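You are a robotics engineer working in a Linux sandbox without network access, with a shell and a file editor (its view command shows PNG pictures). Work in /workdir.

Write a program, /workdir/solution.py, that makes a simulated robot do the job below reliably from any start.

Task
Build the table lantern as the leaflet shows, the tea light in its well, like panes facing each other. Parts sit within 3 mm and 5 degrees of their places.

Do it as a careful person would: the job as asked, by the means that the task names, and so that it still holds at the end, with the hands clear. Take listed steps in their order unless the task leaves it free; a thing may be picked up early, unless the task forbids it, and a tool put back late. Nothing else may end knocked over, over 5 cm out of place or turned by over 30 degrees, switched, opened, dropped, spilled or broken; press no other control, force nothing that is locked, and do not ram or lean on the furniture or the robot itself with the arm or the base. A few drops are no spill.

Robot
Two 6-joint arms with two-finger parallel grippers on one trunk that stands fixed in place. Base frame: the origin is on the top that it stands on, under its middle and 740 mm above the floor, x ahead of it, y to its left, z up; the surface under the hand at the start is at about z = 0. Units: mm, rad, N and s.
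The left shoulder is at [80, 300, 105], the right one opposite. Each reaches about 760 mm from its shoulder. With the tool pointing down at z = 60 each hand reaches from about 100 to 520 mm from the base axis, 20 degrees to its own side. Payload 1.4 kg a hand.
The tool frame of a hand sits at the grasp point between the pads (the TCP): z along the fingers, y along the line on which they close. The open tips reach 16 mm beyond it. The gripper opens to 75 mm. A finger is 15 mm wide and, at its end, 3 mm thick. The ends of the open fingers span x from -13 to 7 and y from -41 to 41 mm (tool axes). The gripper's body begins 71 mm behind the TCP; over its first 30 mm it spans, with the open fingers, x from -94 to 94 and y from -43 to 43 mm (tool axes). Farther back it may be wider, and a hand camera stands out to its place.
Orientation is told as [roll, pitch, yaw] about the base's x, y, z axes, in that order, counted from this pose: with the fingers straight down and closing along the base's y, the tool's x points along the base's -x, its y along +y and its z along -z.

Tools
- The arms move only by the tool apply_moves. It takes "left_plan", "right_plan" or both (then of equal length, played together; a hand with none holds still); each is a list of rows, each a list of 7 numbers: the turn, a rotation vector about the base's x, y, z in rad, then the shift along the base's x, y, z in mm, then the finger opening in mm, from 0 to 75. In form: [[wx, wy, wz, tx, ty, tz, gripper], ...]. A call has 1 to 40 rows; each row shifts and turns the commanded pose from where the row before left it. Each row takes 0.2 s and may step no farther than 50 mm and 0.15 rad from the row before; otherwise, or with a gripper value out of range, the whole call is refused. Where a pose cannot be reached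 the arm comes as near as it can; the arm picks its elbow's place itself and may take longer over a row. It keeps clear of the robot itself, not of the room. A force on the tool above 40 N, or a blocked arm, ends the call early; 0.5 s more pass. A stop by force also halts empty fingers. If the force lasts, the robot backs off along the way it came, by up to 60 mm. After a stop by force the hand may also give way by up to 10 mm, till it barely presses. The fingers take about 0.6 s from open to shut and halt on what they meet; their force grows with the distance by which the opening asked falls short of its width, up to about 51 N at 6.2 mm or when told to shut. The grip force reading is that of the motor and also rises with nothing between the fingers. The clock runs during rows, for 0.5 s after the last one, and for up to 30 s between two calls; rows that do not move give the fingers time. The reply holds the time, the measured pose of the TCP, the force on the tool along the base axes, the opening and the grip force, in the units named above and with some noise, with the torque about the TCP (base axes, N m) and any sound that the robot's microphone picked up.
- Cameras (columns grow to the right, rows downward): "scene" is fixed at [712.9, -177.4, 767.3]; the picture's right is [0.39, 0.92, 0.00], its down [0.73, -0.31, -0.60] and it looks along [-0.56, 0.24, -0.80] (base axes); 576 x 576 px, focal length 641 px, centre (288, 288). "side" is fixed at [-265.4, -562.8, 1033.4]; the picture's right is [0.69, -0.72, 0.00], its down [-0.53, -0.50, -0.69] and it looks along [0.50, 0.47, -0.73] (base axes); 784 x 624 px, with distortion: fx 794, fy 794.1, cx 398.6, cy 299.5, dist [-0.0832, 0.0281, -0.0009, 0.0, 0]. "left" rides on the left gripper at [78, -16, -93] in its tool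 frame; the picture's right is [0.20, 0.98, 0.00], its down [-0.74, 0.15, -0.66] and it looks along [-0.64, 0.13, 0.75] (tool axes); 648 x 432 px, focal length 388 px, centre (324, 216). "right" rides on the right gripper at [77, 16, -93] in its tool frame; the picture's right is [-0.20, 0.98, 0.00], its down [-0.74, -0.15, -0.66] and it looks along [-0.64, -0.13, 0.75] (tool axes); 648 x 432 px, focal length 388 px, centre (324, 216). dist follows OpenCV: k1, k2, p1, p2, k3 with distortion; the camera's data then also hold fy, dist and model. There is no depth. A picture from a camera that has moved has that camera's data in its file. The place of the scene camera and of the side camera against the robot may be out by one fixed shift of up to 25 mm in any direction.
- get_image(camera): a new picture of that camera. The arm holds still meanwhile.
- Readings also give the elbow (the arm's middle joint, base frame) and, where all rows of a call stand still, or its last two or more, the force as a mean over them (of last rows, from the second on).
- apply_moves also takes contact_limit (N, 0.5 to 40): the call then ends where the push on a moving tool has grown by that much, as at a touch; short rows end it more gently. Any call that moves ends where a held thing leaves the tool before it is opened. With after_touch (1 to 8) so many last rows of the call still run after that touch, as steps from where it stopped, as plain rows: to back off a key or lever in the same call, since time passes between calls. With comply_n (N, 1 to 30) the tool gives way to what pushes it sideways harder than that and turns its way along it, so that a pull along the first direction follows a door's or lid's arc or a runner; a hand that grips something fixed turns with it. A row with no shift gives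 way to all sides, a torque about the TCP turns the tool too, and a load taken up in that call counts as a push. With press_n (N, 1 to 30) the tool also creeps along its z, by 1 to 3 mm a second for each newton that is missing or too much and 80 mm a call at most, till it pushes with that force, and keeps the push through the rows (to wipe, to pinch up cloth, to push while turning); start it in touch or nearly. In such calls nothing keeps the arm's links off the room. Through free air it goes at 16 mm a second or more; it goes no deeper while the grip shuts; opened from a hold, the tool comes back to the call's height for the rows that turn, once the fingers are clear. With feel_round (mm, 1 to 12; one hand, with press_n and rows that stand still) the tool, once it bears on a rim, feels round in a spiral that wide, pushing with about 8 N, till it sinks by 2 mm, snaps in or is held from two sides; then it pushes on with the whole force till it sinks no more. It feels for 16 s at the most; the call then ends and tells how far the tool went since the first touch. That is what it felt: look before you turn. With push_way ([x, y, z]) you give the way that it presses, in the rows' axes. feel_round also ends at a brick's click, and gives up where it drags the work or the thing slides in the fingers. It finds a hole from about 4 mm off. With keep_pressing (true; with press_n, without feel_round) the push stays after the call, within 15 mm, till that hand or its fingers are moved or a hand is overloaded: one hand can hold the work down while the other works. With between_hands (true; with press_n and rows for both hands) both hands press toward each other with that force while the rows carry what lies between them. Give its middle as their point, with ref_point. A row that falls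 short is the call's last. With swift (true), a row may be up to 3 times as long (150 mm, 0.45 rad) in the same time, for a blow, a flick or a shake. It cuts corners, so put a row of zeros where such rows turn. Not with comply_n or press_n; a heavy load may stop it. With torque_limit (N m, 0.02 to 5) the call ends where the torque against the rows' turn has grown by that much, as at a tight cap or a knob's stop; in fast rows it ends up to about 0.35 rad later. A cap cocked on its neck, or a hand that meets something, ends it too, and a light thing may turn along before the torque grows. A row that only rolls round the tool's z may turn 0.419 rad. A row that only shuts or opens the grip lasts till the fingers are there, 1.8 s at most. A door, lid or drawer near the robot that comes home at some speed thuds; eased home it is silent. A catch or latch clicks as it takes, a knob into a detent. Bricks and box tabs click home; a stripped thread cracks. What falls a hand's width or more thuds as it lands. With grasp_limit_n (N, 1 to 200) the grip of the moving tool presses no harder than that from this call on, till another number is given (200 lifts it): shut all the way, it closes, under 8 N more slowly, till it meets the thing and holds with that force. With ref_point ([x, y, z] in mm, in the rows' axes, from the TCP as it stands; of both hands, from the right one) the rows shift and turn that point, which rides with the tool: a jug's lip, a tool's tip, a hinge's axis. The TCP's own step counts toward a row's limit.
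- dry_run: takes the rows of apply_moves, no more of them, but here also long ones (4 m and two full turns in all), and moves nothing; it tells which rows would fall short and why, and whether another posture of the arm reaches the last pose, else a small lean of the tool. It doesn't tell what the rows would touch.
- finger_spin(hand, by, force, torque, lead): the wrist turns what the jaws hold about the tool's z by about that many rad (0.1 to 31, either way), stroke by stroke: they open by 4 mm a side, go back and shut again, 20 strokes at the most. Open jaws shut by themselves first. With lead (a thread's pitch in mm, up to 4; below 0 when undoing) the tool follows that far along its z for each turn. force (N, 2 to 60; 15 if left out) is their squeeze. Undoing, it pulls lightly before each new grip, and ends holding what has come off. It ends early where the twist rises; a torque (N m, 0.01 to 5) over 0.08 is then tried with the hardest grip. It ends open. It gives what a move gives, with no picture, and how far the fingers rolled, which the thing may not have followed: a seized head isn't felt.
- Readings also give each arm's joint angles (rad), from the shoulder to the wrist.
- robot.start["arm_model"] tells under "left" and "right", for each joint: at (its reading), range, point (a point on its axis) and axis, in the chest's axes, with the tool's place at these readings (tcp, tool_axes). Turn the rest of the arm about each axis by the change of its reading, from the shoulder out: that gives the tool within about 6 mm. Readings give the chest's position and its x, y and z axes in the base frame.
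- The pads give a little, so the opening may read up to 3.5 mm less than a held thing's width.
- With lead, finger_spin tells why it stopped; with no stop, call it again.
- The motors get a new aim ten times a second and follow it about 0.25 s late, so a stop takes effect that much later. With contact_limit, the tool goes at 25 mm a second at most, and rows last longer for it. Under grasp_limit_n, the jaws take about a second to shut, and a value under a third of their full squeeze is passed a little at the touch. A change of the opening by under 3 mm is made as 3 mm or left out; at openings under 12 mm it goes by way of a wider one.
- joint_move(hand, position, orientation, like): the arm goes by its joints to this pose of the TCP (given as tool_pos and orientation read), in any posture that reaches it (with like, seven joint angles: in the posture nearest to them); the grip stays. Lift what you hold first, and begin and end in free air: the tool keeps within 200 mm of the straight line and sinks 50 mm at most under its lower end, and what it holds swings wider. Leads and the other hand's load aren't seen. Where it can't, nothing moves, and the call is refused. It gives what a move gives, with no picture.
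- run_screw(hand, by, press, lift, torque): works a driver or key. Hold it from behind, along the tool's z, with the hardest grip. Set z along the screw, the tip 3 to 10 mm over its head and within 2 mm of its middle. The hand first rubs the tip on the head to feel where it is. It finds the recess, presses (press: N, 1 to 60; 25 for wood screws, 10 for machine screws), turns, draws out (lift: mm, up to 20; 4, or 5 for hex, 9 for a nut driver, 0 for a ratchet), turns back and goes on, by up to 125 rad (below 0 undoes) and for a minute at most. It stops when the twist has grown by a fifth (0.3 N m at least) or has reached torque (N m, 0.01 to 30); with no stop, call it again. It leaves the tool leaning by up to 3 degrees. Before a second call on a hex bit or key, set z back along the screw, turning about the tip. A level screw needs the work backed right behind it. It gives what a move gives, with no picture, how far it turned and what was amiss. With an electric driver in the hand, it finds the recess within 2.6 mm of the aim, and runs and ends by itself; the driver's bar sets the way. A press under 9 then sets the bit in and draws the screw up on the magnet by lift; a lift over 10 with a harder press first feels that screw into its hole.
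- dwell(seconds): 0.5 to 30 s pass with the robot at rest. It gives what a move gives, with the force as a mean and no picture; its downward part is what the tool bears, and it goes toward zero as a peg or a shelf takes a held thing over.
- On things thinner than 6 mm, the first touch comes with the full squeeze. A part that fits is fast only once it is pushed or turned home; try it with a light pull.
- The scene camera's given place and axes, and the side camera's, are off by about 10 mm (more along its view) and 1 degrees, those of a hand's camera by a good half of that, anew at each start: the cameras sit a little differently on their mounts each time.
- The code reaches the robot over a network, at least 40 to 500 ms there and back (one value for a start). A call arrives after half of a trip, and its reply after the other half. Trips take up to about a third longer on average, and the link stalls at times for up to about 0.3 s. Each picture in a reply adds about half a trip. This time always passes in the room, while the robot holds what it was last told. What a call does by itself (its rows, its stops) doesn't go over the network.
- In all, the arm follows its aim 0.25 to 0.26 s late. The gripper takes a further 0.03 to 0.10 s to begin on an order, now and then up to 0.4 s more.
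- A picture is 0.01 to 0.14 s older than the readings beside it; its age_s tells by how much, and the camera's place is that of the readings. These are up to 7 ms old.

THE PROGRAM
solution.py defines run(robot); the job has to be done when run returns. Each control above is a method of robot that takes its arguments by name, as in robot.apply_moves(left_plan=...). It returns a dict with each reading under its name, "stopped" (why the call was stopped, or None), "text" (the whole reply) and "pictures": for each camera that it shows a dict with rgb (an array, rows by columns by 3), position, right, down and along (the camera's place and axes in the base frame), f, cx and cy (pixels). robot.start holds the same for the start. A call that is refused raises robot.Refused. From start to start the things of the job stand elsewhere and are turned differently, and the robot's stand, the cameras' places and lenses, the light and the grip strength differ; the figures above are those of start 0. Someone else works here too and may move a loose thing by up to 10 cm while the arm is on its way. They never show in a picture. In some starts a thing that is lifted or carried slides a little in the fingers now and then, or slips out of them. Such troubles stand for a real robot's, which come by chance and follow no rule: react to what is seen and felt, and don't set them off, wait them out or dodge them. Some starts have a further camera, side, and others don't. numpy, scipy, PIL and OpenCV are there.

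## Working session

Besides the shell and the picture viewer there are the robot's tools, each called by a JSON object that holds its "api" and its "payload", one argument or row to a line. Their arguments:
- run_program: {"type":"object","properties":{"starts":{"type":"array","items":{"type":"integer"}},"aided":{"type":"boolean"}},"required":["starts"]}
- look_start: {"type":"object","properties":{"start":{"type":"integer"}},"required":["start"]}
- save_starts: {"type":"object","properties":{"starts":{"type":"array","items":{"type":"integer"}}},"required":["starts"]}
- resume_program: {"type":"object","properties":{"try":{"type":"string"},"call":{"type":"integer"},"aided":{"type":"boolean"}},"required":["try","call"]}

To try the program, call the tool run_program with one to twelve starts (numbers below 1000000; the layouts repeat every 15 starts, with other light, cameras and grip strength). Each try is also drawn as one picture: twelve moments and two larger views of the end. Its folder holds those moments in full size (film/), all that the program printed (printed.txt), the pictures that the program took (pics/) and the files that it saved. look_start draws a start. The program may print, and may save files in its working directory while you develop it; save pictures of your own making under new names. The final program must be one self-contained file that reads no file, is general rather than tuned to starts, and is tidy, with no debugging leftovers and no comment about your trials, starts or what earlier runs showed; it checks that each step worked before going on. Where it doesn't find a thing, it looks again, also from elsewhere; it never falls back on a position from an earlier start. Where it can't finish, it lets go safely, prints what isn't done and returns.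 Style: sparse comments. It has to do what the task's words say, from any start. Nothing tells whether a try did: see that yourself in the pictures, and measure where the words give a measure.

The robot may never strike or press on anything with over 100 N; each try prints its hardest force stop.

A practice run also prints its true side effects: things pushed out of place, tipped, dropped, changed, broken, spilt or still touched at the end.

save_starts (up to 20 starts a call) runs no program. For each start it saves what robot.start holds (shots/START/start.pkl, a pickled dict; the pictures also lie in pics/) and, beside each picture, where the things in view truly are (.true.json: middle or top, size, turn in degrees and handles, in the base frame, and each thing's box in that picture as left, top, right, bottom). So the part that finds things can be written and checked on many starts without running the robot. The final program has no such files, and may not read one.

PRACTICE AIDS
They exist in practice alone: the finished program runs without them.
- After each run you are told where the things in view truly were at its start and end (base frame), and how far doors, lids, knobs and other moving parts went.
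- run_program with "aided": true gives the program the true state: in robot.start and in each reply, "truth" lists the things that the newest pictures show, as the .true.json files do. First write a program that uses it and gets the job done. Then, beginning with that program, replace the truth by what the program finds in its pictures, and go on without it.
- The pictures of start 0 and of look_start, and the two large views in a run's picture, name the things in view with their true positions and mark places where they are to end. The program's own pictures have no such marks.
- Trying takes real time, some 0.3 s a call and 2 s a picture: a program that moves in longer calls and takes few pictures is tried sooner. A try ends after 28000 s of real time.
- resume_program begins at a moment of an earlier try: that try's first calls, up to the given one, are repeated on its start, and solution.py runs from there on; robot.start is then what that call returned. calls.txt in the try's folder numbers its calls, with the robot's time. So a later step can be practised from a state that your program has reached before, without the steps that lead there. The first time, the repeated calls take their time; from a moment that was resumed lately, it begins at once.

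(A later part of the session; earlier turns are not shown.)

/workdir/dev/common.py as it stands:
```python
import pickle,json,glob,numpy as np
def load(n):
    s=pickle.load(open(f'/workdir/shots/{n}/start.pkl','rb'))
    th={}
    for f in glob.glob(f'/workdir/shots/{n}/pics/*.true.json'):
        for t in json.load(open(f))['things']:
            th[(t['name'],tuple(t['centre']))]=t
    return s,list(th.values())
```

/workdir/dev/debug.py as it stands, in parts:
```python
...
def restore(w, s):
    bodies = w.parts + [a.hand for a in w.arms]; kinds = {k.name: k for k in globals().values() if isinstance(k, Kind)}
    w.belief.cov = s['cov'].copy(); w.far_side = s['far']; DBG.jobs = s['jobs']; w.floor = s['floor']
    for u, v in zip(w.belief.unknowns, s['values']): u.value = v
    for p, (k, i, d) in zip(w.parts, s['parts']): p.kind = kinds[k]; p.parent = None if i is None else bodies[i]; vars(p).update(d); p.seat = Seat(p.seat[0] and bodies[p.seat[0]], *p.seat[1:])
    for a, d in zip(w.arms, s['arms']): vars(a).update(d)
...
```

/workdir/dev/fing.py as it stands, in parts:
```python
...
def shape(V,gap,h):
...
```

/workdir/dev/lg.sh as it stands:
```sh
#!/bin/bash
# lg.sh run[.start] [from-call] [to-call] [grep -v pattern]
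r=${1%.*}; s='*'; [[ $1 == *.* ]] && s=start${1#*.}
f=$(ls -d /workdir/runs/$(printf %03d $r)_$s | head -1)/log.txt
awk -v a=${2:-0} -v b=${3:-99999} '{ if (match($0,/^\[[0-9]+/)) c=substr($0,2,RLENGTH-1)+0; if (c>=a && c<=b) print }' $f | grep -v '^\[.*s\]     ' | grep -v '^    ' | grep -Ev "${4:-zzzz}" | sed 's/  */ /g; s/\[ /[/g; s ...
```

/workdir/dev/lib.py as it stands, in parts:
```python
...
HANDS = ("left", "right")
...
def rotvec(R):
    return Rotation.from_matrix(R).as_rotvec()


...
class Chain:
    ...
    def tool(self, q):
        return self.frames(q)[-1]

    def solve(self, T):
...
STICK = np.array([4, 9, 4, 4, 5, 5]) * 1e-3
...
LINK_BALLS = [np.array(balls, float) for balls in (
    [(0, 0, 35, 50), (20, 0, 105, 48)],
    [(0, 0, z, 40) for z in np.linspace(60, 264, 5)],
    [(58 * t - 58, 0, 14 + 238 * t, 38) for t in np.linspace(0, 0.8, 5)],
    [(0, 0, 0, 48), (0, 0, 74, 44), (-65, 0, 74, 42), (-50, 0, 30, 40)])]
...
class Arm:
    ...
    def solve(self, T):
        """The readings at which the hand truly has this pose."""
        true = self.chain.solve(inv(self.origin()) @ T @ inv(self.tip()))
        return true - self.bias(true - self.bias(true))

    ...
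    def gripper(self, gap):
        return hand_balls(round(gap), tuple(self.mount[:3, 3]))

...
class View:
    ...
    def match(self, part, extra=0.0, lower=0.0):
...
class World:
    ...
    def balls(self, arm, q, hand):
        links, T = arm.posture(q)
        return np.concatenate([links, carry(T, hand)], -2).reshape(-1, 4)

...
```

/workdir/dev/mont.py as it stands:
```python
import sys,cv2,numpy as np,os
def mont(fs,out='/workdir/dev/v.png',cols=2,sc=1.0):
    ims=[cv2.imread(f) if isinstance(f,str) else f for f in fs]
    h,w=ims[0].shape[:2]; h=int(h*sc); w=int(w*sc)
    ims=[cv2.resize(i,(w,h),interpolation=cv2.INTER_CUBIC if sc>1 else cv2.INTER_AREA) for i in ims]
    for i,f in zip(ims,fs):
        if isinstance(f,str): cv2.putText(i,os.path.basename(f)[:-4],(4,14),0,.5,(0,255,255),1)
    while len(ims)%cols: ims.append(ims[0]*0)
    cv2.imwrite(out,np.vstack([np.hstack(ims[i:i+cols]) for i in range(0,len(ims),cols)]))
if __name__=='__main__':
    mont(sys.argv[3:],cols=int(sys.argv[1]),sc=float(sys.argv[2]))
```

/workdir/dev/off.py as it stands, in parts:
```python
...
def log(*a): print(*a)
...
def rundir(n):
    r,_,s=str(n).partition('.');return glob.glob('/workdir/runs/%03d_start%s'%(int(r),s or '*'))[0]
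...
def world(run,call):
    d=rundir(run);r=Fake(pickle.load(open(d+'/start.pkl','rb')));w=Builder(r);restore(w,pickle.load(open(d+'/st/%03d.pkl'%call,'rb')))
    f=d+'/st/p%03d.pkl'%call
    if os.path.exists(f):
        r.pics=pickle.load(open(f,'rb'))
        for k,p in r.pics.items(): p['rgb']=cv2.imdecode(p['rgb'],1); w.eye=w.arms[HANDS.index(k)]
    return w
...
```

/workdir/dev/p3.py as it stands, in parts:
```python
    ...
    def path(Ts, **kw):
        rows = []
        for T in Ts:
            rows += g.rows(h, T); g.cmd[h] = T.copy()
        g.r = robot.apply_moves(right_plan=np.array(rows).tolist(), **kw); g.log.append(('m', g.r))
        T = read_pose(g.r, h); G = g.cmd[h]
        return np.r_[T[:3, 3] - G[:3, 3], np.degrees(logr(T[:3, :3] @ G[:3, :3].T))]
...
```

{"api": "resume_program", "payload": {
  "try": "020_start1",
  "call": 551,
  "aided": true
}}

```text
start 1: the program ran to its end; ended at 792 s after 0 calls; force stops 0; side effects: lantern frame is still touched; picture: runs/022_start1/film.png
truly, at the start (base frame, mm): lantern base middle [319.0, 12.0, 10.0], turned -120.0 degrees; grooved post middle [368.0, 243.0, 77.0], turned -96.0 degrees; grooved post middle [362.0, 180.0, 77.0], turned -96.0 degrees; grooved post middle [425.0, 173.0, 77.0], turned -96.0 degrees; grooved post middle [432.0, 237.0, 77.0], turned -96.0 degrees; star pane middle [408.0, -182.0, 64.0], turned 0.0 degrees; heart pane middle [408.0, -227.0, 64.0], turned 0.0 degrees; star pane middle [408.0, -274.0, 64.0], turned 0.0 degrees; heart pane middle [408.0, -316.0, 64.0], turned 0.0 degrees; battery tea light middle [177.0, -3.0, 19.0], turned -111.0 degrees; top frame middle [105.0, 122.0, 8.0], turned -95.0 degrees; lantern roof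 middle [128.0, -120.0, 28.0], turned -83.0 degrees; pane holder middle [408.0, -250.0, 12.0], turned -90.0 degrees; post holder middle [397.0, 208.0, 11.0], turned -96.0 degrees; leaflet middle [605.0, 2.0, 133.0], turned -92.0 degrees
truly, at the end (base frame, mm): lantern base middle [319.0, 12.0, 10.0], turned -120.0 degrees; grooved post middle [337.0, -59.0, 75.0], turned -120.0 degrees; grooved post middle [390.0, 31.0, 75.0], turned -118.0 degrees; grooved post middle [299.0, 83.0, 75.0], turned -120.0 degrees; grooved post middle [247.0, -7.0, 75.0], turned -120.0 degrees; star pane middle [274.0, 38.0, 74.0], turned 60.0 degrees; heart pane middle [292.0, -34.0, 74.0], turned 150.0 degrees; star pane middle [363.0, -14.0, 74.0], turned 60.0 degrees; heart pane middle [345.0, 57.0, 74.0], turned 150.0 degrees; battery tea light middle [318.0, 12.0, 34.0], turned -132.0 degrees; top frame middle [296.0, 23.0, 160.0], turned -37.0 degrees; lantern roof middle [128.0, -120.0, 28.0], turned -83.0 degrees; post holder middle [396.0, 208.0, 11.0], turned -96.0 degrees; pane holder middle [407.0, -250.0, 12.0], turned -90.0 degrees; leaflet middle [605.0, 2.0, 133.0], turned -92.0 degrees
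clock: 792.0
left_tool_pos: [330.0, 67.1, 173.7]
left_orientation: [-0.033, -0.101, -0.747]
left_force: [-1.8, 1.0, -1.6]
left_wrist_torque: [0.05, -0.06, -0.07]
left_finger_gap: 25.5
left_grasp_force: 45.7
left_joint angles: [0.7, 0.454, 0.0, 1.058, 1.532, 1.534, -0.047]
left_elbow: [163.9, 213.1, 342.0]
right_tool_pos: [246.8, -149.3, 199.2]
right_orientation: [0.982, -0.287, 0.211]
right_force: [2.2, -1.9, 1.1]
right_wrist_torque: [-0.07, 0.04, -0.02]
right_finger_gap: 74.9
right_grasp_force: 0.2
right_joint angles: [0.082, -0.175, 0.0, 1.951, 1.276, 0.564, -0.234]
right_elbow: [34.1, -302.0, 364.9]
left joints allow a turn about the tool's z of: [2.094, -2.094]
chest position: [-0.0, 0.1, 104.8]
chest axes: [[1.0, 0.0, 0.0], [0.0, 1.0, 0.0], [0.0, 0.0, 1.0]]
['stopped', 'text', 'clock', 'left_tool_pos', 'left_orientation', 'left_force', 'left_wrist_torque', 'left_finger_gap', 'left_grasp_force', 'left_joint angles', 'left_elbow', 'right_tool_pos', 'right_orientation', 'right_force', 'right_wrist_torque', 'right_finger_gap', 'right_grasp_force', 'right_joint angles', 'right_elbow', "left joints allow a turn about the tool's z of", 'chest position', 'chest axes', 'truth', 'pictures', 'arm_model']
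```

```bash
cd /workdir/dev && d=../runs/020_start1/ov; python3 mont.py 2 0.6 $d/557.jpg $d/561.jpg $d/564.jpg $d/566.jpg $d/568.jpg $d/607.jpg
```

```text
(no output)
```

View /workdir/dev/v.png

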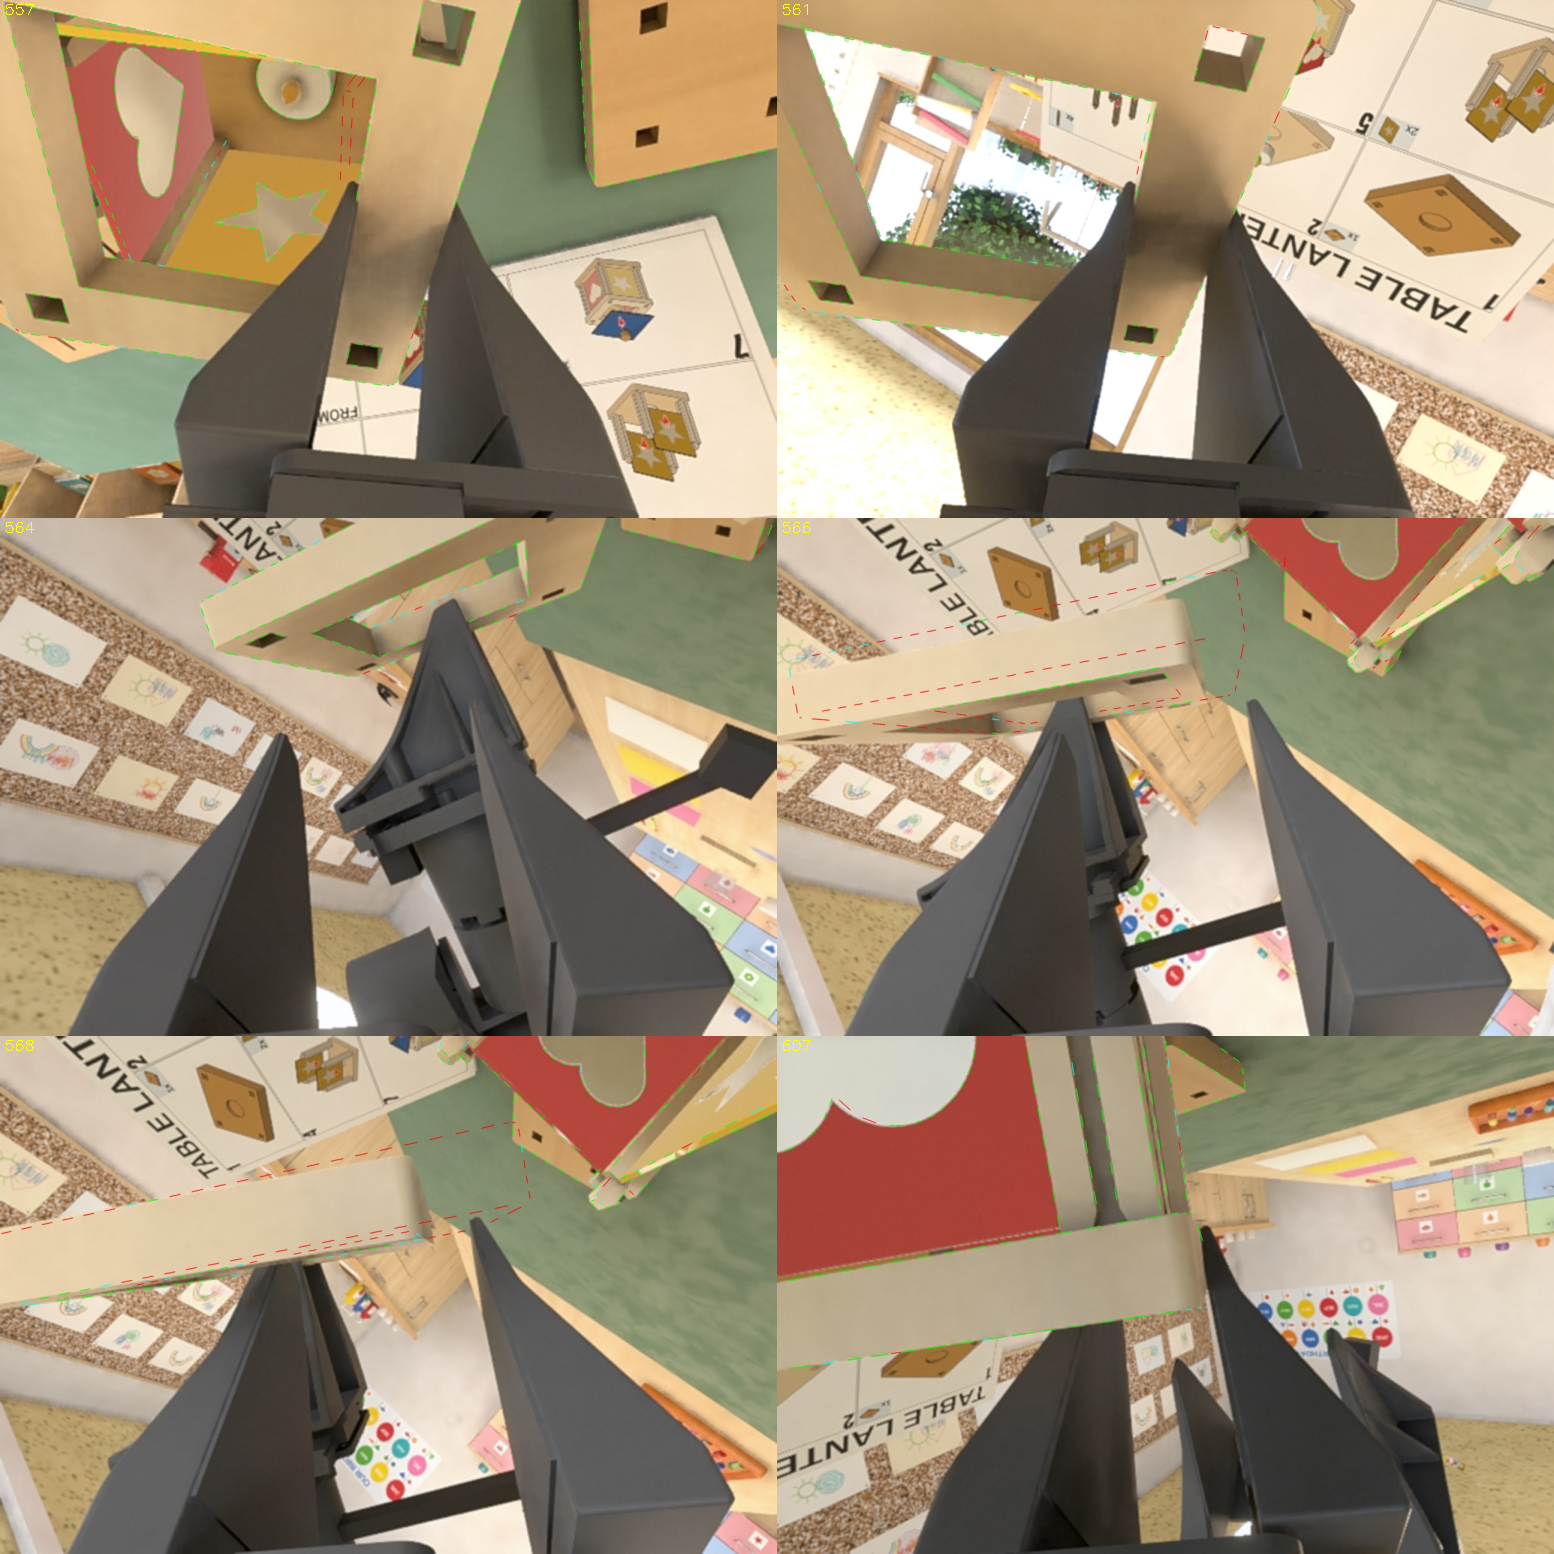

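```bash
cd /workdir/dev && n=$(grep "CHOOSE top" ../runs/020_start3/log.txt | head -1 | cut -d' ' -f1 | tr -d '['); W=170 ./lg.sh 20.3 $n 999 'stops so far|look' | head -70
```

```text
[527 686s] DELIVERED heart pane [-0.5 0.5 -0.2 0.2 -1 0.5] 
[527 686s] CHOOSE top frame left pad [-53 0 10] lean 19 seat [0 0 130] rt 0.1
[528 692s] travel right [352 -418 235] q [-0.39 0.09 1.03 1.63 -0.02 -0.01] rt 3.3 dt 6.1
[529 694s] fingers left 50 -> 51.0 0.0 moved [1.2 -1.1 -1.2]
[530 695s] travel left [138 65 173] q [-1.34 -0.26 2.02 1.2 -0.3 -1.14] rt 1.0 dt 1.8
[532 698s] travel left [123 93 65] q [-1.34 -0.26 2.02 1.2 -0.3 -1.14] rt 1.5 dt 2.7
[534 700s] glide left z 32.9 err [-1.5 -0.6 -1.3] [0.3 0 -0 ] lead [6 -2 6 -4 5 10] F [-1.0, -0.4, 1.4] gap 51.0
[536 702s] glide left z 18.5 err [0.1 -0.2 -0.5] [0.2 0.1 -0.2] lead [4 1 6 -3 2 6] F [-0.3, -0.6, 2.1] gap 51.0
[538 705s] fingers left 0.0 -> 25.4 47.7 moved [-0.7 -0.3 -0.1]
[539 707s] glide left z 47.1 err [-1.2 1 -3 ] [0.7 0.3 -0.3] lead [2 -16 -6 4 -5 1] F [-0.1, 0.1, -2.8] gap 25.4
[540 707s] hold: pad [-53 0.7 9.1] up in tool [-18.4 -0 ]
[541 712s] travel left [226 61 192] q [-0.9 0.18 1.15 1.5 0.2 0.62] rt 5.4 dt 5.1
[544 715s] travel left [265 32 176] q [-0.9 0.18 1.15 1.5 0.19 0.62] rt 2.3 dt 3.0
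[547 717s] fingers right 75.0 -> 75.0 0.0 moved [-0.4 -0.3 2.2]
[548 722s] travel right [286 -96 186] q [0.24 -0.01 1.62 1.24 -1.08 -0.21] rt 3.9 dt 4.5
[551 724s] glide left z 160.4 err [-0.5 0.5 -1.9] [0.5 0.5 0.1] lead [9 -13 5 -14 9 11] F [0.8, -0.9, 0.0] gap 25.4
[553 724s] hold: pad [-53 0.7 9.1] up in tool [-18.5 -0 ]
[554 726s] glide left z 159.3 err [-0.1 -0.1 -3.1] [0.3 0.3 0.2] lead [1 -20 1 -7 -2 8] F [1.9, -1.7, 0.6] gap 25.4
[555 727s] glide left z 160.4 err [-1.2 0.2 -1.9] [0.4 0.2 -0 ] lead [4 -24 -6 2 2 9] F [1.1, -1.1, -1.2] gap 25.4
[557 727s] hold: pad [-53 0.7 9 ] up in tool [-18.5 -0 ]
[558 729s] glide left z 162.2 err [-1.6 1.1 -0.1] [0.4 0.2 -0.1] lead [5 -23 -7 -6 5 11] F [-0.8, 0.9, -3.9] gap 25.4
[559 730s] glide left z 162.1 err [-0.9 -0.8 -0.2] [0 0.1 -0.4] lead [4 -6 -1 -7 2 6] F [2.1, -2.5, 2.0] gap 25.4
[560 730s] glide left z 161.2 err [-0.5 -0.4 -1.1] [0.2 0.1 0.1] lead [8 -9 1 -7 -1 1] F [2.4, -2.9, 2.3] gap 25.4
[561 731s] glide left z 155.2 err [-0.3 0.2 -1 ] [0.4 0.2 0.2] lead [10 -15 7 -13 6 7] F [-0.1, -1.4, -0.9] gap 25.4
[562 732s] glide left z 148.8 err [0.1 -0.5 -1.2] [0.2 0.2 0.1] lead [8 -21 10 -12 4 8] F [1.8, -3.8, 2.2] gap 25.4
[563 733s] glide left z 147.7 err [-0.1 0.6 1.9] [-0.1 -0.2 0.1] lead [7 -16 12 -13 4 9] F [3.9, -4.6, 3.3] gap 25.4
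[564 734s] glide left z 147.5 err [-0.4 0.1 1.7] [-0.1 -0.1 0.1] lead [3 10 11 -11 5 6] F [1.1, 0.1, 2.3] gap 25.4
[566 734s] hold: pad [-53 0.7 9.1] up in tool [-18.5 -0 ]
[566 734s] INSERTED [0.4 0.4] low 0
[568 737s] fingers left 50 -> 50.6 0.0 moved [0 0.1 -0 ]
[569 739s] glide left z 192.5 err [-1 -2.3 -1.2] [0.6 0.1 -0.2] lead [8 -7 9 -5 11 8] F [-3.2, 2.6, -3.9] gap 50.6
[571 739s] DELIVERED top frame [-0 -0 0.2 -0.3 0 -0.1] 
[571 739s] CHOOSE roof left pad [0 0 46] lean 26 seat [0 0 138] rt 0.2
[572 744s] travel right [351 -418 235] q [-0.39 0.09 1.03 1.64 -0.02 -0.01] rt 2.3 dt 4.6
[573 745s] fingers left 54 -> 54.6 0.1 moved [0.4 0.2 0.2]
[574 747s] travel left [209 -33 173] q [-1.36 0.39 1.21 1.29 0.42 1.12] rt 1.2 dt 2.1
[576 750s] travel left [120 -99 100] q [-1.36 0.39 1.21 1.29 0.43 1.12] rt 1.3 dt 2.5
[578 752s] glide left z 69.1 err [-1 -0.7 1 ] [0.2 0.2 -0.1] lead [0 4 15 -13 9 -2] F [1.0, 0.3, 0.4] gap 54.6
[580 754s] glide left z 54.0 err [-1.1 -0.5 0.3] [-0.2 -0.4 -0 ] lead [3 9 6 -4 5 0] F [0.1, 0.0, 1.1] gap 54.6
[582 756s] fingers left 0.0 -> 24.6 46.1 moved [0.2 -0.3 -0 ]
[583 758s] glide left z 79.0 err [-0.4 2.4 -8.2] [1.3 0 -0.1] lead [2 -21 -12 2 6 1] F [-0.4, 0.2, -2.7] gap 24.6
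[584 758s] hold: pad [-1.1 1.3 46.4] up in tool [-25.5 0.3]
[585 762s] travel left [275 -78 242] q [-0.82 0.22 0.97 1.47 -0.03 -0.05] rt 4.9 dt 4.0
[588 766s] travel left [318 28 215] q [-0.82 0.22 0.96 1.47 -0.03 -0.06] rt 3.2 dt 3.0
[591 771s] travel right [289 -109 200] q [0.21 0.1 1.44 1.52 -1.09 -0.39] rt 5.7 dt 5.5
[594 773s] glide left z 203.0 err [-1.4 1.8 -1.2] [0.6 0.6 0.1] lead [1 -26 13 -23 -7 -2] F [2.7, -3.5, 2.8] gap 24.6
[596 773s] hold: pad [-1.1 1.3 46.6] up in tool [-25.5 0.4]
[597 775s] glide left z 203.6 err [-1.2 2.1 -0.6] [0.6 0.3 0.1] lead [2 -24 4 -21 -4 -0] F [2.0, -1.8, -1.2] gap 24.6
[598 776s] glide left z 203.6 err [-1.5 1.1 -0.6] [0.4 0.3 -0.1] lead [3 -23 3 -18 3 2] F [-1.9, 2.0, -5.2] gap 24.6
[600 776s] hold: pad [-1.1 1.3 46.5] up in tool [-25.5 0.4]
[601 778s] glide left z 204.5 err [-1.9 1.6 0.3] [0.3 0.3 -0.1] lead [4 -20 6 -20 -2 -4] F [3.5, -3.6, 1.5] gap 24.6
[602 778s] glide left z 201.2 err [-1.3 0.8 -2.9] [0.7 0.6 -0 ] lead [3 -1 5 -19 -0 -1] F [-1.5, 2.8, -1.4] gap 24.6
[603 779s] glide left z 201.5 err [-1.4 1.2 -2.6] [0.7 0.6 -0.1] lead [4 -12 2 -21 1 2] F [0.1, 0.4, -1.7] gap 24.6
[604 780s] glide left z 202.2 err [-1.2 0.9 -1.9] [0.6 0.5 0.1] lead [5 -18 5 -21 5 -1] F [2.0, -1.8, -0.1] gap 24.6
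[605 781s] glide left z 202.3 err [-1.1 1 -1.9] [0.6 0.5 0.2] lead [7 -25 8 -21 8 8] F [0.1, 0.4, -1.4] gap 24.6
[606 782s] glide left z 197.5 err [-0.8 1.2 0.3] [0.2 0.1 -0.1] lead [6 -20 6 -15 7 4] F [3.6, -6.3, 3.3] gap 24.6
[607 783s] glide left z 193.7 err [-0.7 1.3 1.2] [0.3 0.2 0 ] lead [5 -22 15 -22 7 -4] F [2.3, -2.1, 1.1] gap 24.6
[608 784s] glide left z 192.6 err [-0.7 0.8 2 ] [0 0.1 0.1] lead [-1 -21 18 -20 3 -1] F [3.2, -2.3, 1.6] gap 24.6
[609 785s] glide left z 192.2 err [-0.7 -0.1 1.5] [0 0.1 -0.1] lead [0 -6 19 -19 1 3] F [-1.0, 0.5, 0.5] gap 24.6
[610 786s] glide left z 191.9 err [-0.9 -0.3 1.3] [-0 0 -0.1] lead [2 -6 15 -15 -4 2] F [0.4, -1.9, 1.4] gap 24.6
[612 786s] hold: pad [-1 1.2 46.7] up in tool [-25.3 0.3]
[612 786s] INSERTED [0.6 -0.8] low 0
[614 789s] fingers left 54 -> 53.8 0.1 moved [0.1 0.1 0 ]
[615 791s] glide left z 234.9 err [0.5 0.1 -0.4] [0.6 0.5 -0.1] lead [-4 -21 16 -15 -6 -6] F [0.6, -0.1, -3.0] gap 53.8
[617 791s] DELIVERED roof [0.2 -0 -0.1 0.6 0.4 -0.9] 
[618 796s] travel left [354 418 237] q [0.38 0.05 1.06 1.59 -0.02 0.01] rt 2.9 dt 4.9
[619 800s] travel right [351 -418 235] q [-0.39 0.09 1.03 1.64 -0.02 -0.01] rt 2.6 dt 3.9
[619 800s] travel left [354 418 237] q [0.39 0.05 1.07 1.59 -0.01 0.01] rt 0.0 dt 0.0
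[619 800s] travel right [351 -418 235] q [-0.39 0.09 1.03 1.64 -0.02 -0.01] rt 0.0 dt 0.0
```

```bash
cd /workdir/dev && cat > t1.py <<'E'
exec(open('/workdir/dev/off.py').read())
for run in sys.argv[1:]:
  d=rundir(run);fs=sorted(glob.glob(d+'/st/[0-9]*.pkl'));w=world(run,int(fs[0][-7:-4]))
  for k in (0,1):
    rows=[];last=None
    for f in fs:
        a=pickle.load(open(f,'rb'))['arms'][k];c=w.arms[k].chain
        if last is not None and np.allclose(last,a['command']):continue
        last=a['command']
        if a['opening']==0: continue
        T=c.tool(a['q']);rows.append(np.r_[int(f[-7:-4]),(c.solve(a['command'])-a['q'])*1000,rotvec(a['command'][:3,:3]@T[:3,:3].T)*1000,(a['command']-T)[:3,3]])
    rows=np.array(rows);print(run,k)
    for b in np.array_split(rows,8): print(b.mean(0).round(1), b.std(0)[1:7].round())
E
python3 t1.py 20.3 20.1
```

```text
20.3 0
[15.5 -0.5 -5.4  2.9 -2.1  1.5  1.7 -1.1 -0.6 -2.3 -1.3  0.1  1.1] [ 3.  8. 10.  5.  6.  7.]
[55.4  1.5 -8.1  6.  -4.4  1.   1.6 -5.9 -5.1 -0.6 -0.5  0.8  0.9] [5. 8. 9. 8. 4. 7.]
[110.8   0.6  -4.6  -1.2   1.8   0.1  -0.8  -3.7  -3.6   1.4  -0.4   0.4   2. ] [ 3.  8. 10.  6.  5.  7.]
[171.2   0.9  -4.1  -3.3   2.4  -3.5  -2.8  -3.5  -3.8   4.9   0.    0.8   2.4] [ 2. 10.  5.  4.  5.  6.]
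[231.2  -1.2  -7.5   0.1  -0.2  -2.4  -1.1  -5.   -4.    0.4  -1.    0.8   2.7] [6. 8. 9. 7. 5. 8.]
[379.8   3.5   0.8  -4.3   5.4   6.    2.8  -5.5   0.8  -0.8  -0.9   0.2   1.2] [2. 5. 5. 4. 7. 8.]
[517.4   0.3  -0.5   5.3  -5.5  -2.9  -0.1   1.   -0.5   1.7   0.3   0.3  -1. ] [7. 3. 2. 3. 6. 8.]
[583.4   1.2  -1.    8.   -5.3   8.2   3.7  -1.2   4.7  -4.3  -1.2   0.4  -1.7] [ 4. 12.  7.  8.  7.  7.]
20.3 1
[19.2  1.8 -1.6 -0.   0.8  0.5 -1.2 -1.1 -1.8  3.1 -0.7  0.9  0.8] [1. 6. 3. 5. 6. 5.]
[78.8 -3.6 -3.1 -5.1  5.8  1.3  5.6  3.7 -0.4 -9.  -0.5 -1.8  1.3] [ 5. 14. 13.  5.  8.  8.]
[205.8  -5.4  -4.5  -0.2  -1.7 -12.7  16.4  14.2   6.8 -10.6  -1.1   0.5   2.2] [ 5. 14. 19. 15.  5. 16.]
[284.4  -8.9 -17.7  10.8 -12.7  -9.    7.   18.8 -15.5  -6.7   0.   -1.3   2.8] [3. 7. 6. 8. 5. 6.]
[351.6  -5.8 -18.9  13.  -11.9  -6.4   3.9  20.5  -9.8  -3.7  -0.4  -1.4   3.6] [ 6.  9.  8.  6. 11.  5.]
[430.2 -12.8 -20.5  10.5  -9.1 -18.1  -0.1  20.3 -12.    0.1  -0.6  -2.3   4.4] [ 8.  8. 12. 14. 13.  6.]
[489.2 -10.9 -16.   11.1  -8.1  -9.9   6.1  16.6  -4.3 -11.3  -0.3  -2.5   2.6] [ 2.  5. 15. 13.  9.  4.]
[561.8  -9.8  -8.6   1.3   0.8 -15.5   8.3  12.6  -2.5 -12.7  -1.9  -1.    4. ] [3. 5. 9. 4. 9. 4.]
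20.1 0
[20.3 -2.9  0.4  2.1 -2.8  1.3  1.6 -0.  -1.3 -4.9 -0.8 -1.1 -0.7] [3. 7. 8. 4. 3. 6.]
[96.3  4.4 -8.   9.5 -7.3  1.9  0.8 -5.5 -3.6  2.9 -0.5  1.3  0.1] [5. 8. 8. 6. 4. 5.]
[158.8   4.7  -4.3   1.2  -0.7   4.1  -0.   -7.3  -1.4   3.   -0.2   1.2   1.2] [ 5. 11.  5.  5.  7.  5.]
[222.    5.8   0.7   9.6  -9.7   3.4   1.9  -2.5   1.1   2.6   1.    1.5  -2.8] [ 5.  7. 10.  8.  5.  6.]
[355.7   2.    2.6   1.2  -2.3   5.7   1.1  -2.8   2.5  -1.9  -0.1  -0.1  -0.6] [4. 6. 8. 6. 4. 8.]
[468.8  -1.    2.6  -7.8  -0.2   0.4  -3.5  -6.2  -2.4   0.8   0.2  -1.1   2.3] [5. 8. 9. 9. 7. 6.]
[544.8  11.9  28.6 -51.   43.9  20.3 -15.1  -3.6  30.1   1.1   1.8  -1.1   4.1] [ 26.  63. 106.  88.  37.  27.]
[ 614.8   -8.7  153.2 -267.5  221.3  -53.3  -69.1   82.8   42.    74.2   15.1   -8.5   15.8] [33. 26. 28. 57. 41. 30.]
20.1 1
[24.9 -0.   0.9  0.3 -3.5 -3.4 -1.2  1.  -2.5  2.1 -0.2  0.4  0.1] [5. 8. 6. 6. 7. 7.]
[108.3   1.7  -3.   -0.8  -1.7  -1.3   3.3   3.8  -4.5   0.2  -0.4   0.8   1.9] [3. 9. 7. 8. 7. 6.]
[253.1  -3.1   0.8  -0.8  -3.4  -0.8  -0.    2.5  -2.4  -2.6   0.8  -0.4   0.3] [6. 7. 7. 7. 8. 6.]
[361.3  -5.3  -9.    4.8  -1.2  -6.   -0.5   6.7  -1.8  -1.1  -0.8  -1.4   1.4] [4. 7. 7. 7. 4. 4.]
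[451.   -2.   -5.1   3.3  -1.   -3.3   4.    5.9  -0.4  -2.3  -1.4  -0.7   0.3] [ 7.  6. 11. 11. 10.  5.]
[546.    0.1  -5.2   4.3  -5.1  -4.7   2.3   6.2  -1.2   1.   -1.1  -0.    0.3] [ 5.  8. 10. 10.  6.  6.]
[647.1  -2.4  -5.   -4.9   4.1  -5.4  -2.    6.1   2.5   1.3  -0.6  -0.8   1.7] [ 8.  7. 10.  5.  8.  8.]
[668.7   0.4  -2.7 -13.4   4.  -12.7  -2.9  14.8   7.8   6.8  -1.8   1.6   3.9] [6. 6. 7. 7. 6. 7.]
```

```bash
cd /workdir/dev && cat > t1.py <<'E'
exec(open('/workdir/dev/off.py').read())
import re
for run,end in (('20.1',545),('20.3',700)):
  d=rundir(run);fs=sorted(glob.glob(d+'/st/[0-9]*.pkl'));w=world(run,int(fs[0][-7:-4]))
  for k in (0,1):
    rows=[]
    for l in open(d+'/log.txt'):
        m=re.match(r'\[(\d+) \S+ travel '+HANDS[k],l)
        if not m or int(m[1])>end: continue
        f=d+'/st/%03d.pkl'%(int(m[1])+1)
        if not os.path.exists(f):continue
        a=pickle.load(open(f,'rb'))['arms'][k];c=w.arms[k].chain
        rows.append(np.r_[int(m[1]),(c.solve(a['command'])-a['q']-a['play']*STICK)*1000,a['opening']==0])
    rows=np.array(rows);print(run,k)
    for b in np.array_split(rows[rows[:,-1]==0],4)+[rows[rows[:,-1]==1]]: print(len(b),b.mean(0).round(1), b.std(0)[1:7].round(1))
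E
python3 t1.py; grep -E "REPLY|FAILED" ../runs/020_start3/log.txt | cut -c1-500
```

```text
20.1 0
6 [28.2  2.7 -2.   2.2 -3.   1.1  1.6  0. ] [6.4 5.  6.7 4.8 2.5 3.3]
6 [137.    2.4  -2.5  13.5  -7.5   2.7  -0.8   0. ] [2.9 3.8 7.6 7.5 4.4 3.2]
5 [304.8   5.9  -2.6  14.4  -9.8   9.   -0.3   0. ] [ 6.1  6.9 10.2 12.   3.1  8.3]
5 [490.    1.9   5.1   0.8  -1.9   4.5  -1.6   0. ] [3.6 6.5 4.  4.6 4.  1.8]
12 [254.3   2.4  -5.1   3.2  -7.6   1.8   0.2   1. ] [ 2.3  4.  11.3  7.2  3.2  2.5]
20.1 1
6 [26.3 -1.  -0.2 -0.5 -4.5 -4.5 -0.9  0. ] [2.4 4.2 7.8 7.5 5.5 7.3]
6 [180.8  -2.   -5.6   0.7  -6.6  -5.    2.2   0. ] [3.3 4.3 3.6 6.5 3.3 2.7]
5 [326.   -6.   -2.3   7.5  -2.8  -9.2  -2.1   0. ] [5.3 4.  6.1 5.8 4.7 2.2]
5 [453.   -0.2  -1.8  10.3  -4.9  -6.8   2.5   0. ] [4.  3.9 6.4 5.7 8.2 3.8]
11 [274.6  -0.2  -3.9  -4.6  -6.   -4.4   1.5   1. ] [ 2.4  5.4 13.6  9.   3.9  3.7]
20.3 0
6 [16.7  0.8 -3.2  6.4 -2.5  3.8  2.9  0. ] [ 3.6  2.8 10.8  4.   3.5  6.3]
6 [117.3  -2.1   1.7   0.3   3.5  -0.2  -1.6   0. ] [3.4 7.2 6.5 2.7 2.6 2.9]
6 [305.7   1.5   0.   -1.9   4.1   5.9   3.7   0. ] [ 6.4  4.8  8.   5.1  9.7 10. ]
5 [541.6   1.8  -5.6  -0.3   0.8   1.6   1.9   0. ] [ 9.3  5.7  3.3  6.7 13.5 11.9]
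14 [256.2   0.9  -8.   -1.5  -3.4   1.5   0.5   1. ] [ 4.3 11.9 11.  10.1  4.5  2.7]
20.3 1
6 [37.5  0.4 -5.9  1.9  2.4  5.3  4.7  0. ] [ 3.7 13.8  7.3  4.7  7.4  9.6]
5 [211.2  -7.8  -9.5   4.1  -3.7 -16.   18.8   0. ] [ 6.2 12.2 21.7 18.1  6.8 16.7]
5 [349.6  -7.1 -29.5  21.3 -20.4  -9.3   7.5   0. ] [ 7.6  8.7  5.7  4.  10.9  6.1]
5 [501.8 -13.9 -16.   15.1  -5.8 -18.1   7.9   0. ] [ 2.9 12.8  6.8 10.1 10.4  5. ]
10 [378.1  -7.9 -17.1   6.3  -9.2 -12.8   8.2   1. ] [ 4.9 12.  19.  15.7 17.1  4.7]
[93 165s] REPLY {'right hand out of reach, approached as far as the arm can': 'row 6 (row 6: the arm would meet the other arm; short by 13.0 mm and 0.035 rad)'}
[93 165s]   FAILED in travel the right arm stopped: right hand out of reach, approached as far as the arm can
[268 378s]   FAILED in deliver the star pane can't be seated as it is held
```

```bash
cd /workdir/dev && cat > t1.py <<'E'
exec(open('/workdir/dev/off.py').read())
w=world('20.1',553);a=w.arms[0];m=a.robot.start['arm_model']['left'];np.set_printoptions(precision=3)
print(np.array(m['range']).T,m['at']);print(a.chain.low,a.chain.high,a.q,a.first_q)
lo=np.full(6,9.);hi=lo.copy()
for d in glob.glob('/workdir/runs/0[12]*'):
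  for f in glob.glob(d+'/st/[0-9]*.pkl'):
    for s in pickle.load(open(f,'rb'))['arms']:
        lo=np.minimum(lo,s['q']-a.chain.low);hi=np.minimum(hi,a.chain.high-s['q'])
print(lo,hi)
E
python3 t1.py
```

```text
[[-2.583 -1.536  0.     0.035 -1.536  0.035 -2.059]
 [ 3.019  2.059  0.     3.054  1.536  3.107  2.059]] [0.00349, 0.44872, 0.0, 1.2713, 1.44321, 1.5619, 0.0082]
[-3.019 -1.536 -0.206 -1.296 -1.536 -2.059] [2.583 2.06  2.814 1.776 1.536 2.06 ] [-0.69   0.466  0.827  1.777  0.039  0.022] [-0.003  0.449  1.031  1.683  0.009 -0.008]
[1.549 0.438 0.729 0.688 0.465 0.143] [ 0.862  1.41   0.216 -0.001  0.606  0.148]
```

```bash
cd /workdir/dev && W=150 ./lg.sh 20.3 88 102; cat > t1.py <<'E'
exec(open('/workdir/dev/off.py').read())
def near(w):
    A,B=[w.balls(a,a.q,a.gripper(a.gap)) for a in w.arms]
    D=cdist(A[:,:3],B[:,:3])-A[:,3:]-B[:,3];L=[np.vstack(LINK_BALLS+[a.gripper(a.gap)]) for a in w.arms]
    return [(round(D.flat[k]),k//D.shape[1],L[0][k//D.shape[1]].round(),k%D.shape[1],L[1][k%D.shape[1]].round()) for k in np.argsort(D,axis=None)]
for run in ('20.3','20.1'):
  out=[]
  for f in sorted(glob.glob(rundir(run)+'/st/[0-9]*.pkl')):
    c=int(f[-7:-4])
    if not out: w=world(run,c)
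    restore(w,pickle.load(open(f,'rb')));n=near(w)[0];out.append((n[0],c,n[1:]))
  last=-99
  for o in out:
    if o[0]<40 and o[1]>last+12 or run=='20.3' and 90<o[1]<100: print(run,*o);last=o[1]
E
python3 t1.py | sed 's/array//g; s/np.int64//g; s/  */ /g'
```

```text
[88 149s] look left pane h 0.93/22; post 0.73/74; heart 0.94/12; star p 0.87/14; heart 0.89/15; star p 0.89/41 
[89 152s] travel left [378 -15 137] q [-0.75 0.53 0.87 1.38 0.31 0.75] rt 2.8 dt 3.0
[90 152s] look right 
[91 152s] look left pane h 0.91/30; base 0.96/12; post 0.67/74; star p 0.86/29 
[93 165s] REPLY {'right hand out of reach, approached as far as the arm can': 'row 6 (row 6: the arm would meet the other arm; short by 13.0 mm and 0.
[93 165s] FAILED in travel the right arm stopped: right hand out of reach, approached as far as the arm can
[94 172s] travel right [273 -70 105] q [0.46 -0.46 2.51 0.12 -0.42 1.45] rt 8.2 dt 7.0
[95 172s] look right pane h 0.96/15; base 0.90/63; post 0.82/39; tea li 0.90/8; heart 0.80/33; star p 0.84/30 
[96 172s] look left pane h 0.92/30; base 0.97/12; post 0.67/76; star p 0.85/29 
[97 174s] glide left z 114.3 err [-0.6 -1.3 -4.1] [-0.1 0.3 -0.4] lead [-1 -10 1 1 5 5] F [2.7, -2.8, 1.8] gap 17.4
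[98 174s] look right pane h 0.95/16; base 0.89/56; post 0.83/41; tea li 0.90/8; heart 0.80/33; star p 0.84/30 
[99 174s] look left base 0.98/23; pane h 0.93/29; post 0.71/72; star p 0.83/24 
[99 174s] hold: pad [0.2 0 86.8] up in tool [-24.9 -0.1]
[100 176s] glide left z 115.0 err [-0.8 -0.1 -3.4] [0 0.3 -0.2] lead [-1 -13 -16 11 -5 -7] F [-0.1, -0.3, -1.9] gap 17.4
[101 177s] glide left z 116.5 err [-1.1 0.8 -1.9] [0.3 0.4 -0.1] lead [-1 -7 -14 7 -7 -9] F [3.3, -4.2, 1.4] gap 17.4
[102 177s] look right pane h 0.95/16; base 0.91/58; post 0.80/43; tea li 0.90/8; heart 0.80/33; star p 0.84/30 
20.3 36 48 ((14), ([-65., 0., 74., 42.]), (62), ([-73., -47., -87., 20.]))
20.3 252 91 ((14), ([-65., 0., 74., 42.]), (100), ([-15., 78., -87., 20.]))
20.3 53 95 ((63), ([-73., -50., -87., 20.]), (100), ([-15., 78., -87., 20.]))
20.3 53 96 ((63), ([-73., -50., -87., 20.]), (100), ([-15., 78., -87., 20.]))
20.3 45 98 ((63), ([-73., -50., -87., 20.]), (100), ([-15., 78., -87., 20.]))
20.3 45 99 ((63), ([-73., -50., -87., 20.]), (100), ([-15., 78., -87., 20.]))
20.3 37 154 ((38), ([-26., -13., -12., 5.]), (64), ([-5., 39., 14., 2.]))
20.3 25 205 ((57), ([-15., -62., -87., 20.]), (63), ([-73., -78., -87., 20.]))
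20.3 30 300 ((21), ([ -5., -39., 14., 2.]), (17), ([ 85., 15., -101., 24.]))
20.3 32 411 ((94), ([-60., 52., -58., 16.]), (14), ([-65., 0., 74., 42.]))
20.3 37 441 ((63), ([-73., -78., -87., 20.]), (94), ([-60., 15., -58., 16.]))
20.3 37 467 ((21), ([ -5., -39., 14., 2.]), (106), ([-73., 42., -87., 20.]))
20.3 31 497 ((61), ([-73., -14., -87., 20.]), (106), ([-73., 42., -87., 20.]))
20.1 38 48 ((86), ([-35., 45., -24., 8.]), (103), ([-44., 59., -87., 20.]))
20.1 39 65 ((64), ([-5., 39., 14., 2.]), (106), ([-73., 59., -87., 20.]))
20.1 36 137 ((60), ([-44., -50., -87., 20.]), (63), ([-73., -78., -87., 20.]))
20.1 39 151 ((60), ([-44., -50., -87., 20.]), (51), ([-60., -52., -58., 16.]))
20.1 39 214 ((57), ([-15., -50., -87., 20.]), (106), ([-73., 78., -87., 20.]))
20.1 22 230 ((60), ([-44., -62., -87., 20.]), (106), ([-73., 78., -87., 20.]))
20.1 34 280 ((21), ([ -5., -39., 14., 2.]), (17), ([ 85., 15., -101., 24.]))
20.1 37 304 ((63), ([-73., -78., -87., 20.]), (106), ([-73., 42., -87., 20.]))
20.1 38 357 ((63), ([-73., -78., -87., 20.]), (106), ([-73., 42., -87., 20.]))
20.1 37 390 ((25), ([ -9., -40., 10., 3.]), (106), ([-73., 54., -87., 20.]))
20.1 30 415 ((64), ([-5., 15., 14., 2.]), (33), ([-19., -5., -3., 4.]))
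20.1 38 434 ((60), ([-44., -42., -87., 20.]), (105), ([-73., 47., -87., 20.]))
20.1 37 457 ((63), ([-73., -42., -87., 20.]), (81), ([-26., 42., -12., 5.]))
20.1 26 487 ((64), ([-5., 15., 14., 2.]), (25), ([-9., -3., 10., 3.]))
20.1 39 527 ((63), ([-73., -42., -87., 20.]), (72), ([-13., 40., 4., 3.]))
20.1 39 566 ((57), ([-15., -54., -87., 20.]), (47), ([-47., -36., -40., 12.]))
20.1 39 649 ((14), ([-65., 0., 74., 42.]), (106), ([-73., 66., -87., 20.]))
```

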